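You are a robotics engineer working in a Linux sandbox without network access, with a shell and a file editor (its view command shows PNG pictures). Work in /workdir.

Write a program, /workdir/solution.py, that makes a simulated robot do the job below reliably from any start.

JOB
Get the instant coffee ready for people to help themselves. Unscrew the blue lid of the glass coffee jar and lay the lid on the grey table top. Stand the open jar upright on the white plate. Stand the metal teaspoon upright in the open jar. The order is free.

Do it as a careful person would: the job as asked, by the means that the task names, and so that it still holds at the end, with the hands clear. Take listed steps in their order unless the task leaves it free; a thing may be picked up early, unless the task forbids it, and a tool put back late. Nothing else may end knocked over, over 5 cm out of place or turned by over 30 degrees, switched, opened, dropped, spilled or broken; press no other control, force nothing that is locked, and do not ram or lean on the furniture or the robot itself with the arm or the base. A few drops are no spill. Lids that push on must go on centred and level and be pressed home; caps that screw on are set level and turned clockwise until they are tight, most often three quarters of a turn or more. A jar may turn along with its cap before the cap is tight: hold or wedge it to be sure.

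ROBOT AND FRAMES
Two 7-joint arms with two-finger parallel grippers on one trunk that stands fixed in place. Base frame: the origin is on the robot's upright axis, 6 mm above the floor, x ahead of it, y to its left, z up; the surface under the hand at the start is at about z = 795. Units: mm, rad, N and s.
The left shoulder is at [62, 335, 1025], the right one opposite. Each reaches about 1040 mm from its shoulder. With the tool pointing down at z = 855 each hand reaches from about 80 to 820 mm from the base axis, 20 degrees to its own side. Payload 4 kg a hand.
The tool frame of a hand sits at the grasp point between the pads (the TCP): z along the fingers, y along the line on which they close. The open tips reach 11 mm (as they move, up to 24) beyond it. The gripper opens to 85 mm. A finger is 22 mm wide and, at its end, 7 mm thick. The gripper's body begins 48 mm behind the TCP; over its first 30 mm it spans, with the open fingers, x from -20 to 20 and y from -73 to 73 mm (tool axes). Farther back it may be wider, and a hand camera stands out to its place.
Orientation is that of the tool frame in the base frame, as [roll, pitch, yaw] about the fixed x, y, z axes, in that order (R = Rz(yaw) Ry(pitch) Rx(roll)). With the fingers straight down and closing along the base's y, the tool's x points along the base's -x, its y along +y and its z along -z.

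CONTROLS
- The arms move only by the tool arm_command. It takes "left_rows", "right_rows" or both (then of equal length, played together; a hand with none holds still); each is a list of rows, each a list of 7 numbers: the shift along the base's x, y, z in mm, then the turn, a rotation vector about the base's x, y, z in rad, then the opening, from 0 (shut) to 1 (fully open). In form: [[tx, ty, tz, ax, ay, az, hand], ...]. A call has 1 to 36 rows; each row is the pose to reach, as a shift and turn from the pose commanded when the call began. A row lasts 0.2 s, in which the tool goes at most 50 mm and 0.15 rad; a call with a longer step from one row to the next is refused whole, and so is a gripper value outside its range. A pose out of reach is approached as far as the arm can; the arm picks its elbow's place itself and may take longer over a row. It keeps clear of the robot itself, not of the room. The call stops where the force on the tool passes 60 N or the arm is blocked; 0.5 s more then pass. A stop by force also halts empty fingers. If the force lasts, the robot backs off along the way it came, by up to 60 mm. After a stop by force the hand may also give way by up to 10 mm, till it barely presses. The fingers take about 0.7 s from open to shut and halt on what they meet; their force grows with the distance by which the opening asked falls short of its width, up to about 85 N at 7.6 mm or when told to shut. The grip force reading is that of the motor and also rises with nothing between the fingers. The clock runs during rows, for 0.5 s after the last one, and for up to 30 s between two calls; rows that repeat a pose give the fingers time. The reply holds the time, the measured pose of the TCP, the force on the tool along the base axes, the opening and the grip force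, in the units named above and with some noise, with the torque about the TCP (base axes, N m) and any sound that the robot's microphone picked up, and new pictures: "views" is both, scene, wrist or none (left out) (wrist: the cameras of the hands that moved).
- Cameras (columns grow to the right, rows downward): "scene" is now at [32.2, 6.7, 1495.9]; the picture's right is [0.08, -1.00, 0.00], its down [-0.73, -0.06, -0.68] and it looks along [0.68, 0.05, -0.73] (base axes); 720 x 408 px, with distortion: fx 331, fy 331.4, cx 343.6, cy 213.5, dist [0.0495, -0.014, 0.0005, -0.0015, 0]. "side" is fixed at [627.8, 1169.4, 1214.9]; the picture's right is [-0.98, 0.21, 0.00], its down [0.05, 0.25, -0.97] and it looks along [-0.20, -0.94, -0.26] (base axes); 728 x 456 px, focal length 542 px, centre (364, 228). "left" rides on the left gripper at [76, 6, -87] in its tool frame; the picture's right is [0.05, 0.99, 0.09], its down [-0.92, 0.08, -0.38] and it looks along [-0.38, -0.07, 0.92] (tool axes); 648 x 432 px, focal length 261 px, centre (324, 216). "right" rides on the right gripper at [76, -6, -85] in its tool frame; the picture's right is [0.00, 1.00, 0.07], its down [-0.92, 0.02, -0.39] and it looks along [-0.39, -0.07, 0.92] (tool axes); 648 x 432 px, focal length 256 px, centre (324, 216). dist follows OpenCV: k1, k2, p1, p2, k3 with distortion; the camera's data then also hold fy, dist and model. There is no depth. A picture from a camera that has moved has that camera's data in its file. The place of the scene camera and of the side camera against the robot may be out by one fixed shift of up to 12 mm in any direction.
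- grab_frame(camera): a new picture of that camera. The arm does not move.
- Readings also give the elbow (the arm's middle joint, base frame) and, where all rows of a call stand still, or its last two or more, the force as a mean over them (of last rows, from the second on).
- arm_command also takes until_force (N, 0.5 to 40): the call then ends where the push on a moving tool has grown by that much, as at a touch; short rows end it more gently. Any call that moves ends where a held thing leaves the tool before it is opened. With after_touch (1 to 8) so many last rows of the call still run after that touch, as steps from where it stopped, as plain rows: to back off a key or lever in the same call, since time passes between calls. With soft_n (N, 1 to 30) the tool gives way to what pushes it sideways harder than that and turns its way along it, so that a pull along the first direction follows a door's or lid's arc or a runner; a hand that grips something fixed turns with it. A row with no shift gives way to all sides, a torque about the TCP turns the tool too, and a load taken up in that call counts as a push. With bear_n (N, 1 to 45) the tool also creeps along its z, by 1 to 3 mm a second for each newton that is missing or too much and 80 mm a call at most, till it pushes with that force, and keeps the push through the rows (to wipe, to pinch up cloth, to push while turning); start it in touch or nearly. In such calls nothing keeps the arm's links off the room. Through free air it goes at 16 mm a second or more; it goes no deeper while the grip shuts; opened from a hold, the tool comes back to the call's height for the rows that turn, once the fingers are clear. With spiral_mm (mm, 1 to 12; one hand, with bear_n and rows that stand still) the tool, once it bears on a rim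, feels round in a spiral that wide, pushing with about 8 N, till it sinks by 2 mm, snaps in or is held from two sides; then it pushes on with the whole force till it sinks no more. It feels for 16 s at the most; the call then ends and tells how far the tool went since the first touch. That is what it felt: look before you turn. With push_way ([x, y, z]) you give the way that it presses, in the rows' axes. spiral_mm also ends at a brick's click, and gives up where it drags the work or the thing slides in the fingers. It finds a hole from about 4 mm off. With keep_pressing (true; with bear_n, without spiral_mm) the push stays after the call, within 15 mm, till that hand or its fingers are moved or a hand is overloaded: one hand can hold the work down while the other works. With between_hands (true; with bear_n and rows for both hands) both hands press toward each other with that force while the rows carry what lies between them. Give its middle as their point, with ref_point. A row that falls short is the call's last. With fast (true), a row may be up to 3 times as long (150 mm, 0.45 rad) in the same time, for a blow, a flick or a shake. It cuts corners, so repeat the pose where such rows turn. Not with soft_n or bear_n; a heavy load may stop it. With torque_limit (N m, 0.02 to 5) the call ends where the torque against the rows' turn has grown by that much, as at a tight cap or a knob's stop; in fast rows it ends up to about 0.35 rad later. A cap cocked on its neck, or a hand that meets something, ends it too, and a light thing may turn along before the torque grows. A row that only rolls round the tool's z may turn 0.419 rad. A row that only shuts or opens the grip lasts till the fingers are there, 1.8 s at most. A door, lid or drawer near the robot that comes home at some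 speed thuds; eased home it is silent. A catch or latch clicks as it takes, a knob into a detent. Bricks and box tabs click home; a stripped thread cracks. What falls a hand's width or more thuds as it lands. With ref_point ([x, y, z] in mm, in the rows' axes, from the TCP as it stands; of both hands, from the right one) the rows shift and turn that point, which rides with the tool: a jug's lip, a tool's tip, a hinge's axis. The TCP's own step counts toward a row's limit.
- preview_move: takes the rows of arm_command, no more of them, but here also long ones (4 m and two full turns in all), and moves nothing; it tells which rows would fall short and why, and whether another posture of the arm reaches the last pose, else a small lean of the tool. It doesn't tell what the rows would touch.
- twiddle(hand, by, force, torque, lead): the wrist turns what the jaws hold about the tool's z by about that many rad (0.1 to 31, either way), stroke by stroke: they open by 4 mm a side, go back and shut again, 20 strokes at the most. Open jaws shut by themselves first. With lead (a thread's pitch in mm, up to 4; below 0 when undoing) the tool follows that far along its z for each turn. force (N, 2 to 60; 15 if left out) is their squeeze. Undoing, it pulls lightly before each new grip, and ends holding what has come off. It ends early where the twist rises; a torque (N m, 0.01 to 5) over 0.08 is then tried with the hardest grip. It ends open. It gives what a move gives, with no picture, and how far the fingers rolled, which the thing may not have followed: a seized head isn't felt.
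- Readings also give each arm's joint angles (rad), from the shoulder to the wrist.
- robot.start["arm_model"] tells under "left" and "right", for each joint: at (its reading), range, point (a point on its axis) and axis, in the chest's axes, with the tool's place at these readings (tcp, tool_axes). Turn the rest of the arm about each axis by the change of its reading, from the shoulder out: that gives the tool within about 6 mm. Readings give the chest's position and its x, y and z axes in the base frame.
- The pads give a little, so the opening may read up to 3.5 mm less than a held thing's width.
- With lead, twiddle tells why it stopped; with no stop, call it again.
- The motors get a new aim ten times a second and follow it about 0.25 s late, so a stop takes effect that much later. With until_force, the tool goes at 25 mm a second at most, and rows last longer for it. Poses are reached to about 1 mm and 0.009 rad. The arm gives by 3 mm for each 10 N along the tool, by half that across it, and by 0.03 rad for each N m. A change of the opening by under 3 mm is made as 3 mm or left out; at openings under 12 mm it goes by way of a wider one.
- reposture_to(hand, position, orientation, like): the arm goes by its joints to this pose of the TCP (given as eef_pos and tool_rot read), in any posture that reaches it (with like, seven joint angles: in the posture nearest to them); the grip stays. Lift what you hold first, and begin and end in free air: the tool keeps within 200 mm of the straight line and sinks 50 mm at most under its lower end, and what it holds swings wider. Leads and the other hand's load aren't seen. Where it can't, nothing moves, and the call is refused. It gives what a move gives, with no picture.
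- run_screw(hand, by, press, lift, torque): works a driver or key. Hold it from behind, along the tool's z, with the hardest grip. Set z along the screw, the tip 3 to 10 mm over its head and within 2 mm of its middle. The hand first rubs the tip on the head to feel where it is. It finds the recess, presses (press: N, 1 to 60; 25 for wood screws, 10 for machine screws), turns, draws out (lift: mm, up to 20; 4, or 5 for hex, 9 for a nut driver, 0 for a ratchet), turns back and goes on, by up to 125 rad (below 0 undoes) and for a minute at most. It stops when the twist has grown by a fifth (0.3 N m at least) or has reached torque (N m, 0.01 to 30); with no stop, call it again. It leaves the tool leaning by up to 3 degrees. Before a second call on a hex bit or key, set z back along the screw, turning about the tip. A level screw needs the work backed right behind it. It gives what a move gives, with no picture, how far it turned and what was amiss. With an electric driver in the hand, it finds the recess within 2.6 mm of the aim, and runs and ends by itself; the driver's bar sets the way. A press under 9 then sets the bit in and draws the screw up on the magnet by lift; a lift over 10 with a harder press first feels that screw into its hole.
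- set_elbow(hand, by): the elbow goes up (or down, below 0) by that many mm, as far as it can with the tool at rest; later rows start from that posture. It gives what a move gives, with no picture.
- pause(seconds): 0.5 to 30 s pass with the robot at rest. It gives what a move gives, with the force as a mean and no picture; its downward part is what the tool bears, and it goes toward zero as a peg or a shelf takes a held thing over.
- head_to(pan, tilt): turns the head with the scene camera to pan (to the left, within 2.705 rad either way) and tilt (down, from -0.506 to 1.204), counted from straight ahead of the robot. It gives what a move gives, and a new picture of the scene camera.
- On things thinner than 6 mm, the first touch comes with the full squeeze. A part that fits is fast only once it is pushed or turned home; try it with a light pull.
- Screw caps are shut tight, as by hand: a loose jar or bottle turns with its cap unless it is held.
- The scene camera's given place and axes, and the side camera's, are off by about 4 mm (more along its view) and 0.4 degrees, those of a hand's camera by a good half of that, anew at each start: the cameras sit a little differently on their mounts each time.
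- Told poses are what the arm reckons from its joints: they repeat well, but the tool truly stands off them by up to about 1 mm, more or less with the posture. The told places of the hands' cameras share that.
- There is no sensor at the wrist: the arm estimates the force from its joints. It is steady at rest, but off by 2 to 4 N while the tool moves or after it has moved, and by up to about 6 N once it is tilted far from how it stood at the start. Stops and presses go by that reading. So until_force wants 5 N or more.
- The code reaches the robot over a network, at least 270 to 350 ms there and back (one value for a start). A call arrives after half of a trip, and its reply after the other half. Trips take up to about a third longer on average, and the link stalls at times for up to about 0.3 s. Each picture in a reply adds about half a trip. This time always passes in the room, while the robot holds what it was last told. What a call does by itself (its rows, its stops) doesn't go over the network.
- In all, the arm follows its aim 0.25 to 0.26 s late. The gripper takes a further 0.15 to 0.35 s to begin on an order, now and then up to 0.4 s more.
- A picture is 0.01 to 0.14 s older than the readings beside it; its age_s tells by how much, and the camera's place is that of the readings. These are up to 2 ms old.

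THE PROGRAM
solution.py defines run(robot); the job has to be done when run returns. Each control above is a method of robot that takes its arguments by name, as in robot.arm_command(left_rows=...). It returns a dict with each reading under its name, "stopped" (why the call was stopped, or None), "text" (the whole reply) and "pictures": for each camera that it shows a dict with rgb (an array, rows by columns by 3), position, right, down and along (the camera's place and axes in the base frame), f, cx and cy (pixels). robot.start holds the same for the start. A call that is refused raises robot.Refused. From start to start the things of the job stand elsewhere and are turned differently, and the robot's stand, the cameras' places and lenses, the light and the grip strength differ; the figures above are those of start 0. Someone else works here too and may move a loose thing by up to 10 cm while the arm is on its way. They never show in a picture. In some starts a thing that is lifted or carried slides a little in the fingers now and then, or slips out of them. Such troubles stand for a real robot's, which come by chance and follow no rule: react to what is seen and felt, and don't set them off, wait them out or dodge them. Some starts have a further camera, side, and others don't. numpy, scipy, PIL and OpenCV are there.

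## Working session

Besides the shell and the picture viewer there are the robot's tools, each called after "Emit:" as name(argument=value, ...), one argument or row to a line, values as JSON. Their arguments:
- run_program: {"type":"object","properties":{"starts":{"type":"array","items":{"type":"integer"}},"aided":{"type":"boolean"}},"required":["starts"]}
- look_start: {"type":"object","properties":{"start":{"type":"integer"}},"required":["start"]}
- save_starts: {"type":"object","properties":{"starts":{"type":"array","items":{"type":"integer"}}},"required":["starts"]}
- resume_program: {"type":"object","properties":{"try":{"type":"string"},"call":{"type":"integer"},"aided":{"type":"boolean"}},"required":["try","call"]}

Start 0 reads:
time_s: 0.0
left_eef_pos: [334.1, 173.1, 1227.6]
left_tool_rot: [3.141, 0.0, -3.141]
left_ft_force: [0.0, 0.0, 0.0]
left_moment: [0.0, 0.0, 0.0]
left_grip_width: 85.1
left_grasp_force: 0.2
left_joint angles: [0.449, 0.038, -0.073, 1.236, 0.003, 1.868, 2.621]
left_elbow: [76.0, 327.8, 1445.1]
right_eef_pos: [369.2, -70.2, 1148.5]
right_tool_rot: [-3.141, 0.0, -3.14]
right_ft_force: [0.0, 0.0, 0.0]
right_moment: [0.0, 0.0, 0.0]
right_grip_width: 85.1
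right_grasp_force: 0.1
right_joint angles: [0.689, 0.216, -0.007, 1.285, 0.002, 1.642, 2.447]
right_elbow: [133.0, -277.0, 1435.9]
chest position: [0.0, -0.0, 1024.8]
chest axes: [[1.0, 0.0002, 0.0], [-0.0002, 1.0, 0.0], [0.0, 0.0, 1.0]]
head pan, tilt: [0.077, 0.826]
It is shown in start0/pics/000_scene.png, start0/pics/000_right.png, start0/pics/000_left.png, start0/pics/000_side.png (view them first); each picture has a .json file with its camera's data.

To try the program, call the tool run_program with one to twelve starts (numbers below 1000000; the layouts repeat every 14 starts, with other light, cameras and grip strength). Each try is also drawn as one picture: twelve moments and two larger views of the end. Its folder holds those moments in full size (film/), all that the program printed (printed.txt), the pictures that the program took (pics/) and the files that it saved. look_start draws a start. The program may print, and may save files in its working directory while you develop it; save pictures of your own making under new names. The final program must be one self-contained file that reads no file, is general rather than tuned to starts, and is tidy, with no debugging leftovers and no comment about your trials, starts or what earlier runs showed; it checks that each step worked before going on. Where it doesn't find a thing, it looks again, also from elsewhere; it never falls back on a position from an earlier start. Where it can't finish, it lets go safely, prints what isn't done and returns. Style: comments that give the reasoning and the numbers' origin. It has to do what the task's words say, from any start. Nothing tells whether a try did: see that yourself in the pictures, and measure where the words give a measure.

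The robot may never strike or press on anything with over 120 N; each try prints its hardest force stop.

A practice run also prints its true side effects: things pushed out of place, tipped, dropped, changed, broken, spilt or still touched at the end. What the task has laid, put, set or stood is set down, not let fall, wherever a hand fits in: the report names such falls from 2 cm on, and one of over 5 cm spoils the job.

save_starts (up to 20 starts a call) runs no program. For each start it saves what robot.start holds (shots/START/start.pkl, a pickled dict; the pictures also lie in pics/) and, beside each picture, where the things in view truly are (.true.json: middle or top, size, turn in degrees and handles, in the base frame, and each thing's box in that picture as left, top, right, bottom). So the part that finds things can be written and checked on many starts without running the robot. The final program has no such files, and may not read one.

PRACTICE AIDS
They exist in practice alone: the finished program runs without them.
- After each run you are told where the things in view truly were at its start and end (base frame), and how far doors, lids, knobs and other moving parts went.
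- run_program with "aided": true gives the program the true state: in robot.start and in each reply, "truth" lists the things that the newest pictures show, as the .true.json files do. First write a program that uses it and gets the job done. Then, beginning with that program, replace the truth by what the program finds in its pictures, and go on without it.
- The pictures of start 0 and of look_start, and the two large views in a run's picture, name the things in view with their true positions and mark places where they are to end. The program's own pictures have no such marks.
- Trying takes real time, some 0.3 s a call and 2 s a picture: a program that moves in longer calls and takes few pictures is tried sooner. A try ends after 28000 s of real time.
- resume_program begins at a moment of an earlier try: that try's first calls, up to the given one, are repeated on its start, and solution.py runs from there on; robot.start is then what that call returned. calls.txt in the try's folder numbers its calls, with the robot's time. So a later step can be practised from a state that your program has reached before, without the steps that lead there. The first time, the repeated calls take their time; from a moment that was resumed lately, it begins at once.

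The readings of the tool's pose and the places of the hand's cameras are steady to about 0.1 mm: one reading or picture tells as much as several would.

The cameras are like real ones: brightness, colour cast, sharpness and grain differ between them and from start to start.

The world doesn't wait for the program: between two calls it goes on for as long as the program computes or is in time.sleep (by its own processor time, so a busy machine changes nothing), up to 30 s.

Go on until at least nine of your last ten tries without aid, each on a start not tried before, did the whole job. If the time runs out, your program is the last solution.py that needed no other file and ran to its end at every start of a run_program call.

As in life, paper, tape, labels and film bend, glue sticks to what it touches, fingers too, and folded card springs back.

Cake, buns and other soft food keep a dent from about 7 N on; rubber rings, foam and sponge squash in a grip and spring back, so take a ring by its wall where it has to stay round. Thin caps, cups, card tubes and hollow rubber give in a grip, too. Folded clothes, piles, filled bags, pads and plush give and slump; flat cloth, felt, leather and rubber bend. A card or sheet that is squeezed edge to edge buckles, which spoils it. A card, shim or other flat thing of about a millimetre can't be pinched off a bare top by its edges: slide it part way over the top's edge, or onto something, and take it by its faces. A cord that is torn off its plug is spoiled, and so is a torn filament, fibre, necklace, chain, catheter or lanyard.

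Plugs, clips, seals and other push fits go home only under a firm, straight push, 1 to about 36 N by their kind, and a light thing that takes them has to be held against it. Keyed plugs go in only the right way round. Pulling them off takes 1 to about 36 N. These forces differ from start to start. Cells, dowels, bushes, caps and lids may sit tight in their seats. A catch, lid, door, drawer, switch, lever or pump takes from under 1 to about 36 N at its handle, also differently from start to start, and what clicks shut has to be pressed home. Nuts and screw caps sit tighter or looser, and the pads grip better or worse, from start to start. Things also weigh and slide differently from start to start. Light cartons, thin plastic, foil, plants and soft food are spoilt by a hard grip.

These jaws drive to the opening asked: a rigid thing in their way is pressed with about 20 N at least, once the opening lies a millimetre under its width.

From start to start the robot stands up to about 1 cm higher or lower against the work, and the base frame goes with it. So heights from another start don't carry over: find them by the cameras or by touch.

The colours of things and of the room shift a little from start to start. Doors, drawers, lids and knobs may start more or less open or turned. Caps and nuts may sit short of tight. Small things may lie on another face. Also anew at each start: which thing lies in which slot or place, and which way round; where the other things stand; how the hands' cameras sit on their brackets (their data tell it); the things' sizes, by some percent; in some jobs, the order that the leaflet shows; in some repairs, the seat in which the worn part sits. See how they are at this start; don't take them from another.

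```bash
cd /workdir; ls -laR . | head -50; cat start0/pics/*.json; nproc; python3 -c "import cv2, scipy, numpy; print(cv2.__version__, scipy.__version__, numpy.__version__)"
```

```text
.:
total 16
drwxr-xr-x  4 agent agent 4096 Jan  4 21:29 .
drwxr-xr-x 22 root  root  4096 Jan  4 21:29 ..
drwxr-xr-x  2 agent agent 4096 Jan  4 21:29 pics
drwxr-xr-x  3 agent agent 4096 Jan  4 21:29 start0

./pics:
total 8
drwxr-xr-x 2 agent agent 4096 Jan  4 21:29 .
drwxr-xr-x 4 agent agent 4096 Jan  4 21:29 ..

./start0:
total 12
drwxr-xr-x 3 agent agent 4096 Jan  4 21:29 .
drwxr-xr-x 4 agent agent 4096 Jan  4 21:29 ..
drwxr-xr-x 2 agent agent 4096 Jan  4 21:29 pics

./start0/pics:
total 1608
drwxr-xr-x 2 agent agent   4096 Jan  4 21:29 .
drwxr-xr-x 3 agent agent   4096 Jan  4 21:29 ..
-rw-r--r-- 1 agent agent    197 Jan  1  1970 000_left.json
-rw-r--r-- 1 agent agent 380540 Jan  1  1970 000_left.png
-rw-r--r-- 1 agent agent    197 Jan  1  1970 000_right.json
-rw-r--r-- 1 agent agent 321850 Jan  1  1970 000_right.png
-rw-r--r-- 1 agent agent    270 Jan  1  1970 000_scene.json
-rw-r--r-- 1 agent agent 430339 Jan  1  1970 000_scene.png
-rw-r--r-- 1 agent agent    196 Jan  1  1970 000_side.json
-rw-r--r-- 1 agent agent 479340 Jan  1  1970 000_side.png
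{"position": [258.5, 179.2, 1314.6], "right": [-0.0486, 0.9945, -0.0923], "down": [0.9224, 0.0801, 0.378], "along": [0.3834, -0.0668, -0.9211], "f": 261.1, "cx": 324.0, "cy": 216.0, "age_s": 0.031}{"position": [293.8, -75.7, 1233.3], "right": [0.0011, 0.9975, -0.0713], "down": [0.9222, 0.0265, 0.3856], "along": [0.3866, -0.0661, -0.9199], "f": 256.4, "cx": 324.0, "cy": 216.0, "age_s": 0.025}{"position": [32.2, 6.7, 1495.9], "right": [0.0764, -0.9971, 0.0], "down": [-0.7325, -0.0562, -0.6785], "along": [0.6765, 0.0519, -0.7346], "f": 331.0, "cx": 343.6, "cy": 213.5, "fy": 331.4, "dist": [0.0495, -0.014, 0.0005, -0.0015, 0], "model": "radial", "age_s": 0.03}{"position": [627.8, 1169.4, 1214.9], "right": [-0.9777, 0.2098, 0.0], "down": [0.0538, 0.2507, -0.9666], "along": [-0.2028, -0.945, -0.2565], "f": 541.6, "cx": 364.0, "cy": 228.0, "age_s": 0.095}2
4.12.0 1.16.1 2.3.5
```

View /workdir/start0/pics/000_scene.png

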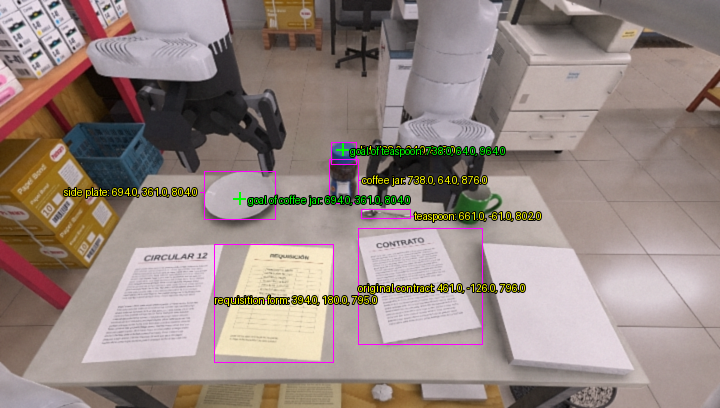

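View /workdir/start0/pics/000_right.png

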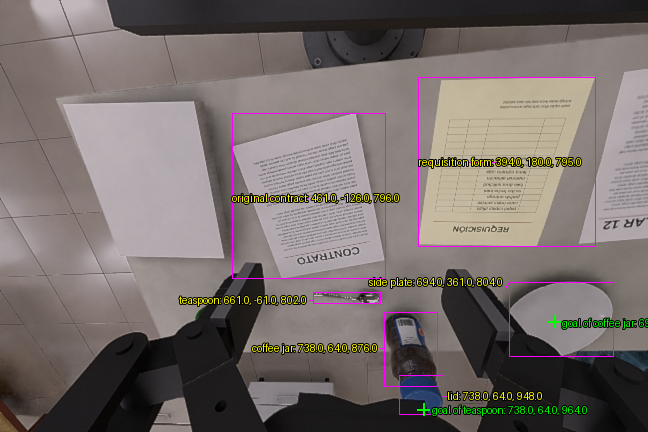

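View /workdir/start0/pics/000_left.png

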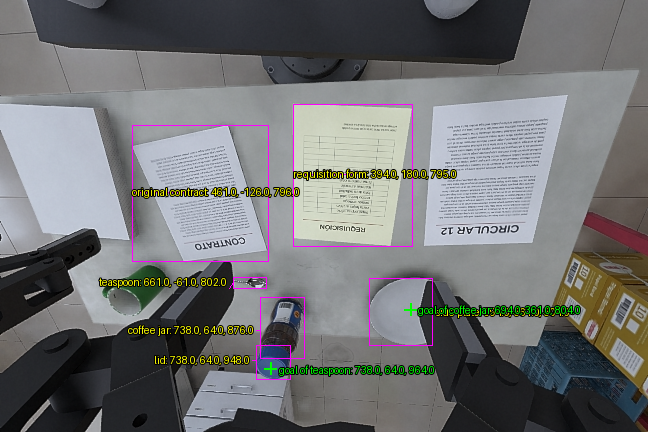

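View /workdir/start0/pics/000_side.png

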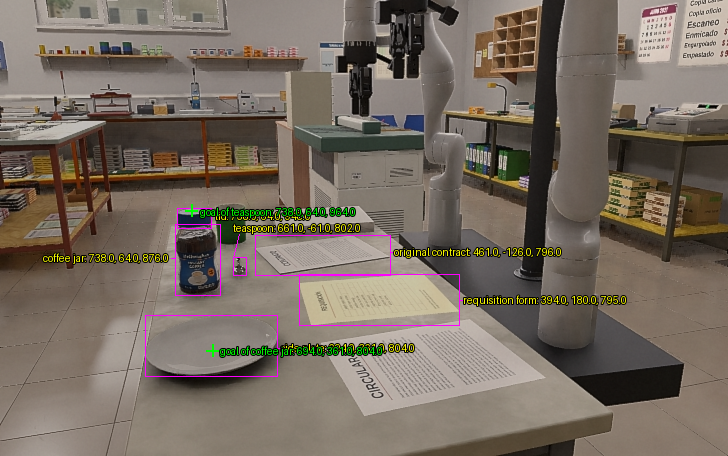

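Emit:
save_starts(
  starts=[0,1,2,3,4,5,6,7,8,9,10,11,12,13,14,15,16,17,18,19],
)

```text
shots/0: start.pkl, pics/000_scene.true.json, pics/000_right.true.json, pics/000_left.true.json, pics/000_side.true.json
shots/1: start.pkl, pics/000_scene.true.json, pics/000_right.true.json, pics/000_left.true.json, pics/000_side.true.json
shots/2: start.pkl, pics/000_scene.true.json, pics/000_right.true.json, pics/000_left.true.json, pics/000_side.true.json
shots/3: start.pkl, pics/000_scene.true.json, pics/000_right.true.json, pics/000_left.true.json, pics/000_side.true.json
shots/4: start.pkl, pics/000_scene.true.json, pics/000_right.true.json, pics/000_left.true.json, pics/000_side.true.json
shots/5: start.pkl, pics/000_scene.true.json, pics/000_right.true.json, pics/000_left.true.json, pics/000_side.true.json
shots/6: start.pkl, pics/000_scene.true.json, pics/000_right.true.json, pics/000_left.true.json, pics/000_side.true.json
shots/7: start.pkl, pics/000_scene.true.json, pics/000_right.true.json, pics/000_left.true.json, pics/000_side.true.json
shots/8: start.pkl, pics/000_scene.true.json, pics/000_right.true.json, pics/000_left.true.json, pics/000_side.true.json
shots/9: start.pkl, pics/000_scene.true.json, pics/000_right.true.json, pics/000_left.true.json, pics/000_side.true.json
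shots/10: start.pkl, pics/000_scene.true.json, pics/000_right.true.json, pics/000_left.true.json, pics/000_side.true.json
shots/11: start.pkl, pics/000_scene.true.json, pics/000_right.true.json, pics/000_left.true.json, pics/000_side.true.json
shots/12: start.pkl, pics/000_scene.true.json, pics/000_right.true.json, pics/000_left.true.json, pics/000_side.true.json
shots/13: start.pkl, pics/000_scene.true.json, pics/000_right.true.json, pics/000_left.true.json, pics/000_side.true.json
shots/14: start.pkl, pics/000_scene.true.json, pics/000_right.true.json, pics/000_left.true.json, pics/000_side.true.json
shots/15: start.pkl, pics/000_scene.true.json, pics/000_right.true.json, pics/000_left.true.json, pics/000_side.true.json
shots/16: start.pkl, pics/000_scene.true.json, pics/000_right.true.json, pics/000_left.true.json, pics/000_side.true.json
shots/17: start.pkl, pics/000_scene.true.json, pics/000_right.true.json, pics/000_left.true.json, pics/000_side.true.json
shots/18: start.pkl, pics/000_scene.true.json, pics/000_right.true.json, pics/000_left.true.json, pics/000_side.true.json
shots/19: start.pkl, pics/000_scene.true.json, pics/000_right.true.json, pics/000_left.true.json, pics/000_side.true.json
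```

```bash
cd /workdir; ls shots/0 shots/0/pics; cat shots/0/pics/000_scene.true.json; echo; python3 -c "
import pickle
d=pickle.load(open('shots/0/start.pkl','rb'))
for k,v in d.items():
    if k=='pictures':
        for c,p in v.items(): print(c,{a:(b if a!='rgb' else b.shape) for a,b in p.items()})
    else: print(k,repr(v))
"
```

```text
shots/0:
pics
start.pkl

shots/0/pics:
000_left.json
000_left.png
000_left.true.json
000_right.json
000_right.png
000_right.true.json
000_scene.json
000_scene.png
000_scene.true.json
000_side.json
000_side.png
000_side.true.json
{"time_s": 0.0, "things": [{"name": "coffee jar", "centre": [738.0, 64.0, 876.0], "size": [80.0, 80.0, 163.0], "yaw": -178.0, "tilt": 0, "foot_top_z": [794.0, 957.0], "box": [329, 159, 358, 203]}, {"name": "sorting table top", "top": [524.0, 60.0, 795.0], "size": [1160.0, 560.0], "yaw": -85.0}, {"name": "side plate", "centre": [694.0, 361.0, 804.0], "size": [200.0, 197.0, 20.0], "yaw": 163.0, "tilt": 0, "foot_top_z": [794.0, 814.0], "box": [204, 171, 275, 219]}, {"name": "teaspoon", "centre": [661.0, -61.0, 802.0], "size": [140.0, 29.0, 14.0], "yaw": 92.0, "tilt": 0, "foot_top_z": [794.0, 809.0], "handles": [[662.0, -81.0, 801.0]], "box": [361, 209, 410, 218]}, {"name": "original contract", "centre": [461.0, -126.0, 796.0], "size": [216.0, 279.0, 4.0], "yaw": -76.0, "tilt": 0, "foot_top_z": [794.0, 798.0], "box": [358, 228, 482, 344]}, {"name": "requisition form", "centre": [394.0, 180.0, 795.0], "corners": [[532.0, 290.0, 795.0], [253.0, 287.0, 795.0], [255.0, 71.0, 795.0], [534.0, 74.0, 795.0]], "top_z": 796.0, "own_corners": [[253.0, 287.0, 795.0], [255.0, 71.0, 795.0], [534.0, 74.0, 795.0], [532.0, 290.0, 795.0]], "lies_open": 1.0, "box": [214, 244, 333, 362]}, {"name": "lid", "centre": [738.0, 64.0, 948.0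], "size": [66.0, 65.0, 26.0], "yaw": -178.0, "tilt": 0, "foot_top_z": [935.0, 961.0], "box": [331, 142, 356, 164]}]}
stopped None
text 'time_s: 0.0\nleft_eef_pos: [334.1, 173.1, 1227.6]\nleft_tool_rot: [3.141, 0.0, -3.141]\nleft_ft_force: [0.0, 0.0, 0.0]\nleft_moment: [0.0, 0.0, 0.0]\nleft_grip_width: 85.1\nleft_grasp_force: 0.2\nleft_joint angles: [0.449, 0.038, -0.073, 1.236, 0.003, 1.868, 2.621]\nleft_elbow: [76.0, 327.8, 1445.1]\nright_eef_pos: [369.2, -70.2, 1148.5]\nright_tool_rot: [-3.141, 0.0, -3.14]\nright_ft_force: [0.0, 0.0, 0.0]\nright_moment: [0.0, 0.0, 0.0]\nright_grip_width: 85.1\nright_grasp_force: 0.1\nright_joint angles: [0.689, 0.216, -0.007, 1.285, 0.002, 1.642, 2.447]\nright_elbow: [133.0, -277.0, 1435.9]\nchest position: [0.0, -0.0, 1024.8]\nchest axes: [[1.0, 0.0002, 0.0], [-0.0002, 1.0, 0.0], [0.0, 0.0, 1.0]]\nhead pan, tilt: [0.077, 0.826]'
time_s 0.0
left_eef_pos [334.1, 173.1, 1227.6]
left_tool_rot [3.141, 0.0, -3.141]
left_ft_force [0.0, 0.0, 0.0]
left_moment [0.0, 0.0, 0.0]
left_grip_width 85.1
left_grasp_force 0.2
left_joint angles [0.449, 0.038, -0.073, 1.236, 0.003, 1.868, 2.621]
left_elbow [76.0, 327.8, 1445.1]
right_eef_pos [369.2, -70.2, 1148.5]
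right_tool_rot [-3.141, 0.0, -3.14]
right_ft_force [0.0, 0.0, 0.0]
right_moment [0.0, 0.0, 0.0]
right_grip_width 85.1
right_grasp_force 0.1
right_joint angles [0.689, 0.216, -0.007, 1.285, 0.002, 1.642, 2.447]
right_elbow [133.0, -277.0, 1435.9]
chest position [0.0, -0.0, 1024.8]
chest axes [[1.0, 0.0002, 0.0], [-0.0002, 1.0, 0.0], [0.0, 0.0, 1.0]]
head pan, tilt [0.077, 0.826]
scene {'position': array([  32.2,    6.7, 1495.9]), 'right': array([ 0.0764, -0.9971,  0.    ]), 'down': array([-0.7325, -0.0562, -0.6785]), 'along': array([ 0.6765,  0.0519, -0.7346]), 'f': 331.0, 'cx': 343.6, 'cy': 213.5, 'fy': 331.4, 'dist': array([ 0.0495, -0.014 ,  0.0005, -0.0015,  0.    ]), 'model': 'radial', 'age_s': 0.03, 'rgb': (408, 720, 3)}
right {'position': array([ 293.8,  -75.7, 1233.3]), 'right': array([ 0.0011,  0.9975, -0.0713]), 'down': array([0.9222, 0.0265, 0.3856]), 'along': array([ 0.3866, -0.0661, -0.9199]), 'f': 256.4, 'cx': 324.0, 'cy': 216.0, 'age_s': 0.025, 'rgb': (432, 648, 3)}
left {'position': array([ 258.5,  179.2, 1314.6]), 'right': array([-0.0486,  0.9945, -0.0923]), 'down': array([0.9224, 0.0801, 0.378 ]), 'along': array([ 0.3834, -0.0668, -0.9211]), 'f': 261.1, 'cx': 324.0, 'cy': 216.0, 'age_s': 0.031, 'rgb': (432, 648, 3)}
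side {'position': array([ 627.8, 1169.4, 1214.9]), 'right': array([-0.9777,  0.2098,  0.    ]), 'down': array([ 0.0538,  0.2507, -0.9666]), 'along': array([-0.2028, -0.945 , -0.2565]), 'f': 541.6, 'cx': 364.0, 'cy': 228.0, 'age_s': 0.095, 'rgb': (456, 728, 3)}
arm_model {'left': {'at': [0.44838, 0.03857, -0.07295, 1.23604, 0.00314, 1.8675, 2.62096], 'range': [[-3.05433, 3.05433], [-2.19911, 2.19911], [-3.05433, 3.05433], [0.03491, 2.53073], [-3.05433, 3.05433], [-2.04204, 2.04204], [-3.05433, 3.05433]], 'point': [[60.0, 330.0, -128.4], [62.3, 334.8, 0.0], [72.4, 337.1, 210.2], [76.5, 328.0, 420.5], [246.3, 223.4, 481.4], [334.1, 172.9, 512.3], [334.0, 172.8, 344.8]], 'axis': [[0.0, 0.0, -1.0], [0.4334, 0.9012, 0.0], [0.0347, -0.0167, 0.9993], [0.4978, 0.8673, -0.0028], [0.8299, -0.4754, 0.2921], [0.4971, 0.8677, 0.0001], [-0.0002, 0.0003, -1.0]], 'slides': [False, False, False, False, False, False, False], 'tcp': [334.0, 172.8, 202.8], 'tool_axes': [[-1.0, -0.0003, 0.0002], [-0.0003, 1.0, 0.0003], [-0.0002, 0.0003, -1.0]]}, 'right': {'at': [0.68993, 0.21642, -0.00628, 1.28369, 0.00105, 1.64148, 2.44643], 'range': [[-3.05433, 3.05433], [-2.19911, 2.19911], [-3.05433, 3.05433], [0.03491, 2.53073], [-3.05433, 3.05433], [-2.04204, 2.04204], [-3.05433, 3.05433]], 'point': [[60.0, -330.0, -128.4], [63.4, -334.1, 0.0], [102.3, -310.3, 205.5], [133.1, -276.7, 410.9], [288.6, -138.5, 425.7], [369.5, -70.6, 433.1], [369.4, -70.4, 265.7]], 'axis': [[0.0, 0.0, 1.0], [-0.6365, 0.7713, 0.0], [-0.1657, -0.1367, -0.9767], [-0.6412, 0.7674, 0.0014], [-0.7655, -0.6395, -0.0705], [-0.6412, 0.7674, 0.0004], [0.0003, -0.0002, 1.0]], 'slides': [False, False, False, False, False, False, False], 'tcp': [369.3, -70.4, 123.6], 'tool_axes': [[-1.0, -0.0009, 0.0003], [-0.0009, 1.0, 0.0002], [-0.0003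, 0.0002, -1.0]]}}
```

```bash
cd /workdir; cat > show.py <<'E'
import pickle,json,glob,sys
import numpy as np
from PIL import Image
for s in range(20):
    d=pickle.load(open(f'shots/{s}/start.pkl','rb'))
    th={}
    for f in glob.glob(f'shots/{s}/pics/*.true.json'):
        for t in json.load(open(f))['things']: th[t['name']]=t
    print('==',s,d['left_eef_pos'],d['right_eef_pos'],d['head pan, tilt'],list(d['pictures']), d['pictures']['scene']['rgb'].shape,d['pictures']['scene']['f'],d['pictures']['left']['rgb'].shape,d['pictures']['left']['f'], d['chest position'])
    for n,t in sorted(th.items()):
        print('  ',n,{k:v for k,v in t.items() if k not in('name','box','corners','own_corners')})
E
python3 show.py
python3 -c "
from PIL import Image
for a in (0,1):
    W=Image.new('RGB',(720*2,408*4))
    for i in range(8):
        im=Image.open(f'/workdir/shots/{a*8+i}/pics/000_scene.png').resize((720,408))
        W.paste(im,(720*(i%2),408*(i//2)))
    W.save(f'/workdir/pics/m{a}.png')
"
```

```text
== 0 [334.1, 173.1, 1227.6] [369.2, -70.2, 1148.5] [0.077, 0.826] ['scene', 'right', 'left', 'side'] (408, 720, 3) 331.0 (432, 648, 3) 261.1 [0.0, -0.0, 1024.8]
   coffee jar {'centre': [738.0, 64.0, 876.0], 'size': [80.0, 80.0, 163.0], 'yaw': -178.0, 'tilt': 0, 'foot_top_z': [794.0, 957.0]}
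   lid {'centre': [738.0, 64.0, 948.0], 'size': [66.0, 65.0, 26.0], 'yaw': -178.0, 'tilt': 0, 'foot_top_z': [935.0, 961.0]}
   original contract {'centre': [461.0, -126.0, 796.0], 'size': [216.0, 279.0, 4.0], 'yaw': -76.0, 'tilt': 0, 'foot_top_z': [794.0, 798.0]}
   requisition form {'centre': [394.0, 180.0, 795.0], 'top_z': 796.0, 'lies_open': 1.0}
   side plate {'centre': [694.0, 361.0, 804.0], 'size': [200.0, 197.0, 20.0], 'yaw': 163.0, 'tilt': 0, 'foot_top_z': [794.0, 814.0]}
   sorting table top {'top': [524.0, 60.0, 795.0], 'size': [1160.0, 560.0], 'yaw': -85.0}
   teaspoon {'centre': [661.0, -61.0, 802.0], 'size': [140.0, 29.0, 14.0], 'yaw': 92.0, 'tilt': 0, 'foot_top_z': [794.0, 809.0], 'handles': [[662.0, -81.0, 801.0]]}
== 1 [291.4, 237.7, 1248.4] [374.9, -32.9, 1188.2] [-0.089, 0.962] ['scene', 'right', 'left', 'side'] (408, 720, 3) 260.9 (432, 648, 3) 268.8 [0.1, -0.0, 1024.7]
   coffee jar {'centre': [572.0, 147.0, 885.0], 'size': [80.0, 80.0, 163.0], 'yaw': -58.0, 'tilt': 0, 'foot_top_z': [803.0, 966.0]}
   lid {'centre': [572.0, 147.0, 957.0], 'size': [66.0, 65.0, 26.0], 'yaw': -58.0, 'tilt': 0, 'foot_top_z': [944.0, 970.0]}
   original contract {'centre': [393.0, -192.0, 805.0], 'size': [216.0, 279.0, 4.0], 'yaw': -87.0, 'tilt': 0, 'foot_top_z': [803.0, 807.0]}
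   requisition form {'centre': [340.0, 88.0, 803.0], 'top_z': 804.0, 'lies_open': 1.0}
   side plate {'centre': [636.0, 339.0, 813.0], 'size': [200.0, 197.0, 20.0], 'yaw': 102.0, 'tilt': 0, 'foot_top_z': [803.0, 823.0]}
   sorting table top {'top': [462.0, -41.0, 803.0], 'size': [1160.0, 560.0], 'yaw': -89.0}
   teaspoon {'centre': [623.0, -104.0, 810.0], 'size': [140.0, 29.0, 14.0], 'yaw': -3.0, 'tilt': 0, 'foot_top_z': [803.0, 817.0], 'handles': [[604.0, -103.0, 810.0]]}
== 2 [351.8, 133.0, 1203.7] [358.1, -116.5, 1161.7] [0.005, 0.801] ['scene', 'right', 'left', 'side'] (408, 720, 3) 252.0 (432, 648, 3) 293.9 [-0.0, -0.1, 1024.8]
   coffee jar {'centre': [643.0, 52.0, 889.0], 'size': [80.0, 80.0, 163.0], 'yaw': -67.0, 'tilt': 0, 'foot_top_z': [808.0, 971.0]}
   lid {'centre': [643.0, 52.0, 961.0], 'size': [66.0, 65.0, 26.0], 'yaw': -67.0, 'tilt': 0, 'foot_top_z': [948.0, 974.0]}
   original contract {'centre': [384.0, -181.0, 810.0], 'size': [216.0, 279.0, 4.0], 'yaw': -106.0, 'tilt': 0, 'foot_top_z': [808.0, 812.0]}
   requisition form {'centre': [397.0, 111.0, 808.0], 'top_z': 809.0, 'lies_open': 1.0}
   side plate {'centre': [709.0, 257.0, 818.0], 'size': [200.0, 197.0, 20.0], 'yaw': 179.0, 'tilt': 0, 'foot_top_z': [808.0, 828.0]}
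   sorting table top {'top': [502.0, -31.0, 808.0], 'size': [1160.0, 560.0], 'yaw': -96.0}
   teaspoon {'centre': [728.0, -281.0, 815.0], 'size': [140.0, 29.0, 14.0], 'yaw': 107.0, 'tilt': 0, 'foot_top_z': [808.0, 822.0], 'handles': [[733.0, -300.0, 815.0]]}
== 3 [319.4, 199.2, 1204.0] [361.3, -102.9, 1155.4] [0.072, 1.115] ['scene', 'right', 'left', 'side'] (408, 720, 3) 250.6 (432, 648, 3) 258.3 [-0.0, 0.1, 1024.7]
   coffee jar {'centre': [490.0, 115.0, 883.0], 'size': [80.0, 80.0, 163.0], 'yaw': 179.0, 'tilt': 0, 'foot_top_z': [801.0, 964.0]}
   lid {'centre': [490.0, 115.0, 955.0], 'size': [66.0, 65.0, 26.0], 'yaw': -124.0, 'tilt': 0, 'foot_top_z': [942.0, 968.0]}
   side plate {'centre': [325.0, -136.0, 811.0], 'size': [200.0, 197.0, 20.0], 'yaw': -96.0, 'tilt': 0, 'foot_top_z': [801.0, 821.0]}
   sorting table top {'top': [542.0, -1.0, 801.0], 'size': [1160.0, 560.0], 'yaw': 85.0}
   teaspoon {'centre': [304.0, 31.0, 808.0], 'size': [140.0, 29.0, 14.0], 'yaw': 53.0, 'tilt': 0, 'foot_top_z': [801.0, 815.0], 'handles': [[292.0, 16.0, 808.0]]}
== 4 [368.0, 77.3, 1162.1] [391.3, -241.7, 1184.8] [-0.072, 0.899] ['scene', 'right', 'left', 'side'] (408, 720, 3) 265.5 (432, 648, 3) 260.3 [0.2, -0.0, 1024.8]
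   circular {'centre': [344.0, 347.0, 808.0], 'top_z': 809.0, 'lies_open': 1.0}
   coffee jar {'centre': [678.0, -154.0, 889.0], 'size': [80.0, 80.0, 163.0], 'yaw': -7.0, 'tilt': 0, 'foot_top_z': [808.0, 971.0]}
   lid {'centre': [678.0, -154.0, 962.0], 'size': [66.0, 65.0, 26.0], 'yaw': 10.0, 'tilt': 0, 'foot_top_z': [949.0, 975.0]}
   original contract {'centre': [354.0, -268.0, 810.0], 'size': [216.0, 279.0, 4.0], 'yaw': -72.0, 'tilt': 0, 'foot_top_z': [808.0, 812.0]}
   requisition form {'centre': [339.0, 77.0, 808.0], 'top_z': 809.0, 'lies_open': 1.0}
   side plate {'centre': [663.0, 181.0, 818.0], 'size': [200.0, 197.0, 20.0], 'yaw': -128.0, 'tilt': 0, 'foot_top_z': [808.0, 828.0]}
   sorting table top {'top': [457.0, -55.0, 808.0], 'size': [1160.0, 560.0], 'yaw': -91.0}
   teaspoon {'centre': [531.0, -125.0, 815.0], 'size': [140.0, 29.0, 14.0], 'yaw': 70.0, 'tilt': 0, 'foot_top_z': [808.0, 822.0], 'handles': [[525.0, -143.0, 815.0]]}
== 5 [364.0, 281.6, 1152.8] [456.7, -52.4, 1153.3] [-0.045, 1.126] ['scene', 'right', 'left', 'side'] (408, 720, 3) 303.0 (432, 648, 3) 315.2 [-0.0, 0.1, 1024.9]
   coffee jar {'centre': [436.0, 226.0, 881.0], 'size': [80.0, 80.0, 163.0], 'yaw': 20.0, 'tilt': 0, 'foot_top_z': [799.0, 962.0]}
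   lid {'centre': [436.0, 226.0, 954.0], 'size': [66.0, 65.0, 26.0], 'yaw': 108.0, 'tilt': 0, 'foot_top_z': [941.0, 967.0]}
   mug {'centre': [433.0, 394.0, 847.0], 'size': [116.0, 78.0, 95.0], 'yaw': 81.0, 'tilt': 0, 'foot_top_z': [799.0, 894.0], 'handles': [[442.0, 447.0, 855.0]]}
   requisition form {'centre': [710.0, -153.0, 800.0], 'top_z': 800.0, 'lies_open': 1.0}
   side plate {'centre': [430.0, -225.0, 809.0], 'size': [200.0, 197.0, 20.0], 'yaw': 99.0, 'tilt': 0, 'foot_top_z': [799.0, 819.0]}
   sorting table top {'top': [597.0, -17.0, 799.0], 'size': [1160.0, 560.0], 'yaw': 87.0}
   teaspoon {'centre': [413.0, 70.0, 806.0], 'size': [140.0, 29.0, 14.0], 'yaw': 104.0, 'tilt': 0, 'foot_top_z': [799.0, 813.0], 'handles': [[418.0, 52.0, 806.0]]}
== 6 [337.6, 165.9, 1206.7] [414.2, -199.8, 1161.5] [0.044, 0.892] ['scene', 'right', 'left', 'side'] (408, 720, 3) 311.1 (432, 648, 3) 310.5 [0.0, -0.1, 1024.9]
   blank paper block {'centre': [386.0, -443.0, 822.0], 'size': [216.0, 279.0, 30.0], 'yaw': -93.0, 'tilt': 0, 'foot_top_z': [807.0, 837.0]}
   coffee jar {'centre': [743.0, -47.0, 889.0], 'size': [80.0, 80.0, 163.0], 'yaw': -55.0, 'tilt': 0, 'foot_top_z': [807.0, 970.0]}
   lid {'centre': [743.0, -47.0, 962.0], 'size': [66.0, 65.0, 26.0], 'yaw': -2.0, 'tilt': 0, 'foot_top_z': [949.0, 975.0]}
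   original contract {'centre': [405.0, -110.0, 809.0], 'size': [216.0, 279.0, 4.0], 'yaw': -94.0, 'tilt': 0, 'foot_top_z': [807.0, 811.0]}
   requisition form {'centre': [415.0, 150.0, 808.0], 'top_z': 809.0, 'lies_open': 1.0}
   side plate {'centre': [748.0, 311.0, 817.0], 'size': [200.0, 197.0, 20.0], 'yaw': -140.0, 'tilt': 0, 'foot_top_z': [807.0, 827.0]}
   sorting table top {'top': [529.0, 14.0, 808.0], 'size': [1160.0, 560.0], 'yaw': -93.0}
   teaspoon {'centre': [665.0, -260.0, 815.0], 'size': [140.0, 29.0, 14.0], 'yaw': -125.0, 'tilt': 0, 'foot_top_z': [807.0, 822.0], 'handles': [[676.0, -245.0, 814.0]]}
== 7 [353.2, 129.2, 1154.0] [396.2, -235.0, 1154.6] [-0.051, 0.829] ['scene', 'right', 'left', 'side'] (408, 720, 3) 310.4 (432, 648, 3) 274.2 [0.0, 0.1, 1024.9]
   blank paper block {'centre': [426.0, -491.0, 815.0], 'size': [216.0, 279.0, 30.0], 'yaw': -98.0, 'tilt': 0, 'foot_top_z': [800.0, 830.0]}
   circular {'centre': [417.0, 372.0, 800.0], 'top_z': 801.0, 'lies_open': 1.0}
   coffee jar {'centre': [638.0, -32.0, 882.0], 'size': [80.0, 80.0, 163.0], 'yaw': -80.0, 'tilt': 0, 'foot_top_z': [800.0, 963.0]}
   lid {'centre': [638.0, -32.0, 954.0], 'size': [66.0, 65.0, 26.0], 'yaw': -39.0, 'tilt': 0, 'foot_top_z': [941.0, 967.0]}
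   original contract {'centre': [427.0, -230.0, 802.0], 'size': [216.0, 279.0, 4.0], 'yaw': -87.0, 'tilt': 0, 'foot_top_z': [800.0, 804.0]}
   requisition form {'centre': [421.0, 102.0, 800.0], 'top_z': 801.0, 'lies_open': 1.0}
   side plate {'centre': [746.0, 177.0, 810.0], 'size': [200.0, 197.0, 20.0], 'yaw': 36.0, 'tilt': 0, 'foot_top_z': [800.0, 820.0]}
   sorting table top {'top': [543.0, -26.0, 800.0], 'size': [1160.0, 560.0], 'yaw': -89.0}
   teaspoon {'centre': [661.0, -301.0, 807.0], 'size': [140.0, 29.0, 14.0], 'yaw': 8.0, 'tilt': 0, 'foot_top_z': [800.0, 814.0], 'handles': [[642.0, -304.0, 807.0]]}
== 8 [369.8, 70.2, 1188.7] [372.4, -269.9, 1144.5] [-0.147, 0.995] ['scene', 'right', 'left', 'side'] (408, 720, 3) 277.9 (432, 648, 3) 315.4 [-0.0, -0.0, 1024.8]
   blank paper block {'centre': [342.0, -459.0, 805.0], 'size': [216.0, 279.0, 30.0], 'yaw': -90.0, 'tilt': 0, 'foot_top_z': [790.0, 820.0]}
   coffee jar {'centre': [757.0, -219.0, 872.0], 'size': [80.0, 80.0, 163.0], 'yaw': -164.0, 'tilt': 0, 'foot_top_z': [790.0, 953.0]}
   lid {'centre': [757.0, -219.0, 944.0], 'size': [66.0, 65.0, 26.0], 'yaw': -164.0, 'tilt': 0, 'foot_top_z': [931.0, 957.0]}
   original contract {'centre': [365.0, -164.0, 792.0], 'size': [216.0, 279.0, 4.0], 'yaw': -91.0, 'tilt': 0, 'foot_top_z': [790.0, 794.0]}
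   requisition form {'centre': [384.0, 111.0, 791.0], 'top_z': 792.0, 'lies_open': 1.0}
   side plate {'centre': [691.0, -9.0, 800.0], 'size': [200.0, 197.0, 20.0], 'yaw': -67.0, 'tilt': 0, 'foot_top_z': [790.0, 810.0]}
   sorting table top {'top': [496.0, -26.0, 790.0], 'size': [1160.0, 560.0], 'yaw': -94.0}
   teaspoon {'centre': [599.0, -363.0, 797.0], 'size': [140.0, 29.0, 14.0], 'yaw': 166.0, 'tilt': 0, 'foot_top_z': [790.0, 805.0], 'handles': [[617.0, -367.0, 797.0]]}
== 9 [355.9, 122.4, 1178.2] [327.9, -184.8, 1206.6] [-0.01, 0.878] ['scene', 'right', 'left', 'side'] (408, 720, 3) 331.7 (432, 648, 3) 263.9 [0.0, 0.2, 1024.9]
   coffee jar {'centre': [632.0, -65.0, 872.0], 'size': [80.0, 80.0, 163.0], 'yaw': -165.0, 'tilt': 0, 'foot_top_z': [790.0, 953.0]}
   lid {'centre': [632.0, -65.0, 944.0], 'size': [66.0, 65.0, 26.0], 'yaw': -85.0, 'tilt': 0, 'foot_top_z': [931.0, 957.0]}
   original contract {'centre': [405.0, -151.0, 792.0], 'size': [216.0, 279.0, 4.0], 'yaw': -97.0, 'tilt': 0, 'foot_top_z': [790.0, 794.0]}
   requisition form {'centre': [336.0, 123.0, 790.0], 'top_z': 791.0, 'lies_open': 1.0}
   side plate {'centre': [646.0, 331.0, 800.0], 'size': [200.0, 197.0, 20.0], 'yaw': -25.0, 'tilt': 0, 'foot_top_z': [790.0, 810.0]}
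   sorting table top {'top': [454.0, -9.0, 790.0], 'size': [1160.0, 560.0], 'yaw': -91.0}
   teaspoon {'centre': [601.0, -222.0, 797.0], 'size': [140.0, 29.0, 14.0], 'yaw': 165.0, 'tilt': 0, 'foot_top_z': [790.0, 804.0], 'handles': [[620.0, -227.0, 797.0]]}
== 10 [426.8, 172.6, 1153.7] [417.1, -193.4, 1153.4] [-0.112, 0.998] ['scene', 'right', 'left', 'side'] (408, 720, 3) 248.9 (432, 648, 3) 317.1 [0.2, 0.0, 1024.8]
   circular {'centre': [465.0, 262.0, 800.0], 'top_z': 800.0, 'lies_open': 1.0}
   coffee jar {'centre': [724.0, -105.0, 881.0], 'size': [80.0, 80.0, 163.0], 'yaw': 75.0, 'tilt': 0, 'foot_top_z': [799.0, 962.0]}
   lid {'centre': [724.0, -105.0, 953.0], 'size': [66.0, 65.0, 26.0], 'yaw': 75.0, 'tilt': 0, 'foot_top_z': [940.0, 966.0]}
   original contract {'centre': [608.0, -311.0, 801.0], 'size': [216.0, 279.0, 4.0], 'yaw': -90.0, 'tilt': 0, 'foot_top_z': [799.0, 803.0]}
   requisition form {'centre': [490.0, -7.0, 800.0], 'top_z': 801.0, 'lies_open': 1.0}
   side plate {'centre': [751.0, 166.0, 809.0], 'size': [200.0, 197.0, 20.0], 'yaw': 43.0, 'tilt': 0, 'foot_top_z': [799.0, 819.0]}
   sorting table top {'top': [621.0, -125.0, 800.0], 'size': [1160.0, 560.0], 'yaw': -85.0}
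   teaspoon {'centre': [849.0, -149.0, 807.0], 'size': [140.0, 29.0, 14.0], 'yaw': -95.0, 'tilt': 0, 'foot_top_z': [799.0, 814.0], 'handles': [[850.0, -130.0, 806.0]]}
== 11 [397.9, 229.8, 1150.9] [368.9, -72.7, 1172.3] [0.098, 0.819] ['scene', 'right', 'left', 'side'] (408, 720, 3) 277.4 (432, 648, 3) 277.6 [-0.1, -0.1, 1024.6]
   circular {'centre': [335.0, 479.0, 797.0], 'top_z': 797.0, 'lies_open': 1.0}
   coffee jar {'centre': [713.0, 47.0, 878.0], 'size': [80.0, 80.0, 163.0], 'yaw': -147.0, 'tilt': 0, 'foot_top_z': [796.0, 959.0]}
   lid {'centre': [713.0, 47.0, 950.0], 'size': [66.0, 65.0, 26.0], 'yaw': -128.0, 'tilt': 0, 'foot_top_z': [937.0, 963.0]}
   original contract {'centre': [494.0, -38.0, 798.0], 'size': [216.0, 279.0, 4.0], 'yaw': -79.0, 'tilt': 0, 'foot_top_z': [796.0, 800.0]}
   requisition form {'centre': [361.0, 210.0, 797.0], 'top_z': 798.0, 'lies_open': 1.0}
   side plate {'centre': [627.0, 460.0, 806.0], 'size': [200.0, 197.0, 20.0], 'yaw': -12.0, 'tilt': 0, 'foot_top_z': [796.0, 816.0]}
   sorting table top {'top': [492.0, 92.0, 796.0], 'size': [1160.0, 560.0], 'yaw': -85.0}
   teaspoon {'centre': [762.0, -126.0, 803.0], 'size': [140.0, 29.0, 14.0], 'yaw': -53.0, 'tilt': 0, 'foot_top_z': [796.0, 811.0], 'handles': [[750.0, -110.0, 803.0]]}
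== 12 [363.7, 97.2, 1149.7] [331.0, -179.8, 1215.0] [-0.197, 0.965] ['scene', 'right', 'left', 'side'] (408, 720, 3) 271.8 (432, 648, 3) 275.6 [-0.1, -0.1, 1024.8]
   coffee jar {'centre': [724.0, -82.0, 877.0], 'size': [80.0, 80.0, 163.0], 'yaw': -116.0, 'tilt': 0, 'foot_top_z': [796.0, 959.0]}
   lid {'centre': [724.0, -82.0, 950.0], 'size': [66.0, 65.0, 26.0], 'yaw': -72.0, 'tilt': 0, 'foot_top_z': [937.0, 963.0]}
   requisition form {'centre': [507.0, 47.0, 796.0], 'top_z': 797.0, 'lies_open': 1.0}
   side plate {'centre': [804.0, 267.0, 806.0], 'size': [200.0, 197.0, 20.0], 'yaw': 74.0, 'tilt': 0, 'foot_top_z': [796.0, 816.0]}
   sorting table top {'top': [610.0, -96.0, 796.0], 'size': [1160.0, 560.0], 'yaw': -97.0}
   teaspoon {'centre': [770.0, -281.0, 803.0], 'size': [140.0, 29.0, 14.0], 'yaw': 128.0, 'tilt': 0, 'foot_top_z': [796.0, 810.0], 'handles': [[782.0, -297.0, 802.0]]}
== 13 [420.1, 188.9, 1155.5] [353.7, -127.4, 1207.1] [0.019, 0.908] ['scene', 'right', 'left', 'side'] (408, 720, 3) 278.5 (432, 648, 3) 271.6 [-0.0, 0.0, 1024.8]
   circular {'centre': [425.0, 408.0, 802.0], 'top_z': 802.0, 'lies_open': 1.0}
   coffee jar {'centre': [684.0, -80.0, 883.0], 'size': [80.0, 80.0, 163.0], 'yaw': -60.0, 'tilt': 0, 'foot_top_z': [801.0, 964.0]}
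   lid {'centre': [684.0, -80.0, 955.0], 'size': [66.0, 65.0, 26.0], 'yaw': -46.0, 'tilt': 0, 'foot_top_z': [942.0, 968.0]}
   original contract {'centre': [422.0, -108.0, 803.0], 'size': [216.0, 279.0, 4.0], 'yaw': -95.0, 'tilt': 0, 'foot_top_z': [801.0, 805.0]}
   requisition form {'centre': [404.0, 139.0, 802.0], 'top_z': 803.0, 'lies_open': 1.0}
   side plate {'centre': [717.0, 375.0, 811.0], 'size': [200.0, 197.0, 20.0], 'yaw': 169.0, 'tilt': 0, 'foot_top_z': [801.0, 821.0]}
   sorting table top {'top': [513.0, 0.0, 801.0], 'size': [1160.0, 560.0], 'yaw': -94.0}
   teaspoon {'centre': [603.0, -205.0, 808.0], 'size': [140.0, 29.0, 14.0], 'yaw': 82.0, 'tilt': 0, 'foot_top_z': [801.0, 816.0], 'handles': [[600.0, -224.0, 808.0]]}
== 14 [416.0, 194.9, 1148.6] [369.1, -72.0, 1148.6] [0.112, 0.843] ['scene', 'right', 'left', 'side'] (408, 720, 3) 312.2 (432, 648, 3) 317.2 [-0.1, -0.2, 1024.8]
   circular {'centre': [372.0, 449.0, 795.0], 'top_z': 795.0, 'lies_open': 1.0}
   coffee jar {'centre': [738.0, 64.0, 876.0], 'size': [80.0, 80.0, 163.0], 'yaw': -178.0, 'tilt': 0, 'foot_top_z': [794.0, 957.0]}
   lid {'centre': [738.0, 64.0, 948.0], 'size': [66.0, 65.0, 26.0], 'yaw': -178.0, 'tilt': 0, 'foot_top_z': [935.0, 961.0]}
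   original contract {'centre': [461.0, -126.0, 796.0], 'size': [216.0, 279.0, 4.0], 'yaw': -76.0, 'tilt': 0, 'foot_top_z': [794.0, 798.0]}
   requisition form {'centre': [394.0, 180.0, 795.0], 'top_z': 796.0, 'lies_open': 1.0}
   side plate {'centre': [694.0, 361.0, 804.0], 'size': [200.0, 197.0, 20.0], 'yaw': 163.0, 'tilt': 0, 'foot_top_z': [794.0, 814.0]}
   sorting table top {'top': [524.0, 60.0, 795.0], 'size': [1160.0, 560.0], 'yaw': -85.0}
   teaspoon {'centre': [661.0, -61.0, 802.0], 'size': [140.0, 29.0, 14.0], 'yaw': 92.0, 'tilt': 0, 'foot_top_z': [794.0, 809.0], 'handles': [[662.0, -81.0, 801.0]]}
== 15 [287.9, 242.7, 1241.0] [457.0, -50.1, 1157.9] [-0.054, 0.925] ['scene', 'right', 'left', 'side'] (408, 720, 3) 281.1 (432, 648, 3) 288.0 [0.1, -0.2, 1025.0]
   coffee jar {'centre': [573.0, 147.0, 885.0], 'size': [80.0, 80.0, 163.0], 'yaw': -58.0, 'tilt': 0, 'foot_top_z': [803.0, 966.0]}
   lid {'centre': [572.0, 147.0, 957.0], 'size': [66.0, 65.0, 26.0], 'yaw': -58.0, 'tilt': 0, 'foot_top_z': [944.0, 970.0]}
   original contract {'centre': [393.0, -192.0, 805.0], 'size': [216.0, 279.0, 4.0], 'yaw': -87.0, 'tilt': 0, 'foot_top_z': [803.0, 807.0]}
   requisition form {'centre': [340.0, 88.0, 803.0], 'top_z': 804.0, 'lies_open': 1.0}
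   side plate {'centre': [636.0, 339.0, 813.0], 'size': [200.0, 197.0, 20.0], 'yaw': 102.0, 'tilt': 0, 'foot_top_z': [803.0, 823.0]}
   sorting table top {'top': [462.0, -41.0, 803.0], 'size': [1160.0, 560.0], 'yaw': -89.0}
   teaspoon {'centre': [623.0, -104.0, 810.0], 'size': [140.0, 29.0, 14.0], 'yaw': -3.0, 'tilt': 0, 'foot_top_z': [803.0, 817.0], 'handles': [[604.0, -103.0, 810.0]]}
== 16 [346.7, 145.2, 1189.0] [359.5, -110.8, 1161.9] [-0.072, 0.822] ['scene', 'right', 'left', 'side'] (408, 720, 3) 295.6 (432, 648, 3) 273.7 [-0.1, -0.0, 1024.9]
   coffee jar {'centre': [643.0, 52.0, 889.0], 'size': [80.0, 80.0, 163.0], 'yaw': -67.0, 'tilt': 0, 'foot_top_z': [808.0, 971.0]}
   lid {'centre': [643.0, 52.0, 961.0], 'size': [66.0, 65.0, 26.0], 'yaw': -67.0, 'tilt': 0, 'foot_top_z': [948.0, 974.0]}
   original contract {'centre': [384.0, -181.0, 810.0], 'size': [216.0, 279.0, 4.0], 'yaw': -106.0, 'tilt': 0, 'foot_top_z': [808.0, 812.0]}
   requisition form {'centre': [397.0, 111.0, 808.0], 'top_z': 809.0, 'lies_open': 1.0}
   side plate {'centre': [709.0, 257.0, 818.0], 'size': [200.0, 197.0, 20.0], 'yaw': 179.0, 'tilt': 0, 'foot_top_z': [808.0, 828.0]}
   sorting table top {'top': [502.0, -31.0, 808.0], 'size': [1160.0, 560.0], 'yaw': -96.0}
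   teaspoon {'centre': [728.0, -281.0, 815.0], 'size': [140.0, 29.0, 14.0], 'yaw': 107.0, 'tilt': 0, 'foot_top_z': [808.0, 822.0], 'handles': [[733.0, -300.0, 815.0]]}
== 17 [405.7, 216.6, 1155.3] [370.4, -63.9, 1155.1] [-0.04, 0.956] ['scene', 'right', 'left', 'side'] (408, 720, 3) 331.1 (432, 648, 3) 319.2 [0.0, -0.1, 1024.6]
   coffee jar {'centre': [490.0, 115.0, 883.0], 'size': [80.0, 80.0, 163.0], 'yaw': 179.0, 'tilt': 0, 'foot_top_z': [801.0, 964.0]}
   lid {'centre': [490.0, 115.0, 955.0], 'size': [66.0, 65.0, 26.0], 'yaw': -124.0, 'tilt': 0, 'foot_top_z': [942.0, 968.0]}
   mug {'centre': [421.0, 503.0, 849.0], 'size': [116.0, 78.0, 95.0], 'yaw': 65.0, 'tilt': 0, 'foot_top_z': [801.0, 896.0], 'handles': [[443.0, 551.0, 857.0]]}
   original contract {'centre': [680.0, 203.0, 803.0], 'size': [216.0, 279.0, 4.0], 'yaw': 87.0, 'tilt': 0, 'foot_top_z': [801.0, 805.0]}
   side plate {'centre': [325.0, -136.0, 811.0], 'size': [200.0, 197.0, 20.0], 'yaw': -96.0, 'tilt': 0, 'foot_top_z': [801.0, 821.0]}
   sorting table top {'top': [542.0, -1.0, 801.0], 'size': [1160.0, 560.0], 'yaw': 85.0}
   teaspoon {'centre': [304.0, 31.0, 808.0], 'size': [140.0, 29.0, 14.0], 'yaw': 53.0, 'tilt': 0, 'foot_top_z': [801.0, 815.0], 'handles': [[292.0, 16.0, 808.0]]}
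== 18 [368.4, 74.2, 1185.8] [327.0, -186.1, 1214.4] [-0.134, 0.997] ['scene', 'right', 'left', 'side'] (408, 720, 3) 287.8 (432, 648, 3) 261.4 [0.0, 0.0, 1025.0]
   coffee jar {'centre': [678.0, -154.0, 889.0], 'size': [80.0, 80.0, 163.0], 'yaw': -7.0, 'tilt': 0, 'foot_top_z': [808.0, 971.0]}
   lid {'centre': [678.0, -154.0, 962.0], 'size': [66.0, 65.0, 26.0], 'yaw': 10.0, 'tilt': 0, 'foot_top_z': [949.0, 975.0]}
   original contract {'centre': [354.0, -268.0, 810.0], 'size': [216.0, 279.0, 4.0], 'yaw': -72.0, 'tilt': 0, 'foot_top_z': [808.0, 812.0]}
   requisition form {'centre': [339.0, 77.0, 808.0], 'top_z': 809.0, 'lies_open': 1.0}
   side plate {'centre': [663.0, 181.0, 818.0], 'size': [200.0, 197.0, 20.0], 'yaw': -128.0, 'tilt': 0, 'foot_top_z': [808.0, 828.0]}
   sorting table top {'top': [457.0, -55.0, 808.0], 'size': [1160.0, 560.0], 'yaw': -91.0}
   teaspoon {'centre': [531.0, -125.0, 815.0], 'size': [140.0, 29.0, 14.0], 'yaw': 70.0, 'tilt': 0, 'foot_top_z': [808.0, 822.0], 'handles': [[525.0, -143.0, 815.0]]}
== 19 [356.3, 290.6, 1227.4] [457.2, -46.7, 1153.4] [0.075, 0.871] ['scene', 'right', 'left', 'side'] (408, 720, 3) 246.8 (432, 648, 3) 293.1 [-0.1, -0.1, 1024.7]
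   coffee jar {'centre': [436.0, 226.0, 881.0], 'size': [80.0, 80.0, 163.0], 'yaw': 20.0, 'tilt': 0, 'foot_top_z': [799.0, 962.0]}
   lid {'centre': [436.0, 226.0, 954.0], 'size': [66.0, 65.0, 26.0], 'yaw': 108.0, 'tilt': 0, 'foot_top_z': [941.0, 967.0]}
   mug {'centre': [433.0, 394.0, 847.0], 'size': [116.0, 78.0, 95.0], 'yaw': 81.0, 'tilt': 0, 'foot_top_z': [799.0, 894.0], 'handles': [[441.0, 447.0, 855.0]]}
   requisition form {'centre': [710.0, -153.0, 800.0], 'top_z': 800.0, 'lies_open': 1.0}
   side plate {'centre': [430.0, -225.0, 809.0], 'size': [200.0, 197.0, 20.0], 'yaw': 99.0, 'tilt': 0, 'foot_top_z': [799.0, 819.0]}
   sorting table top {'top': [597.0, -17.0, 799.0], 'size': [1160.0, 560.0], 'yaw': 87.0}
   teaspoon {'centre': [413.0, 70.0, 806.0], 'size': [140.0, 29.0, 14.0], 'yaw': 104.0, 'tilt': 0, 'foot_top_z': [799.0, 813.0], 'handles': [[418.0, 52.0, 806.0]]}
```

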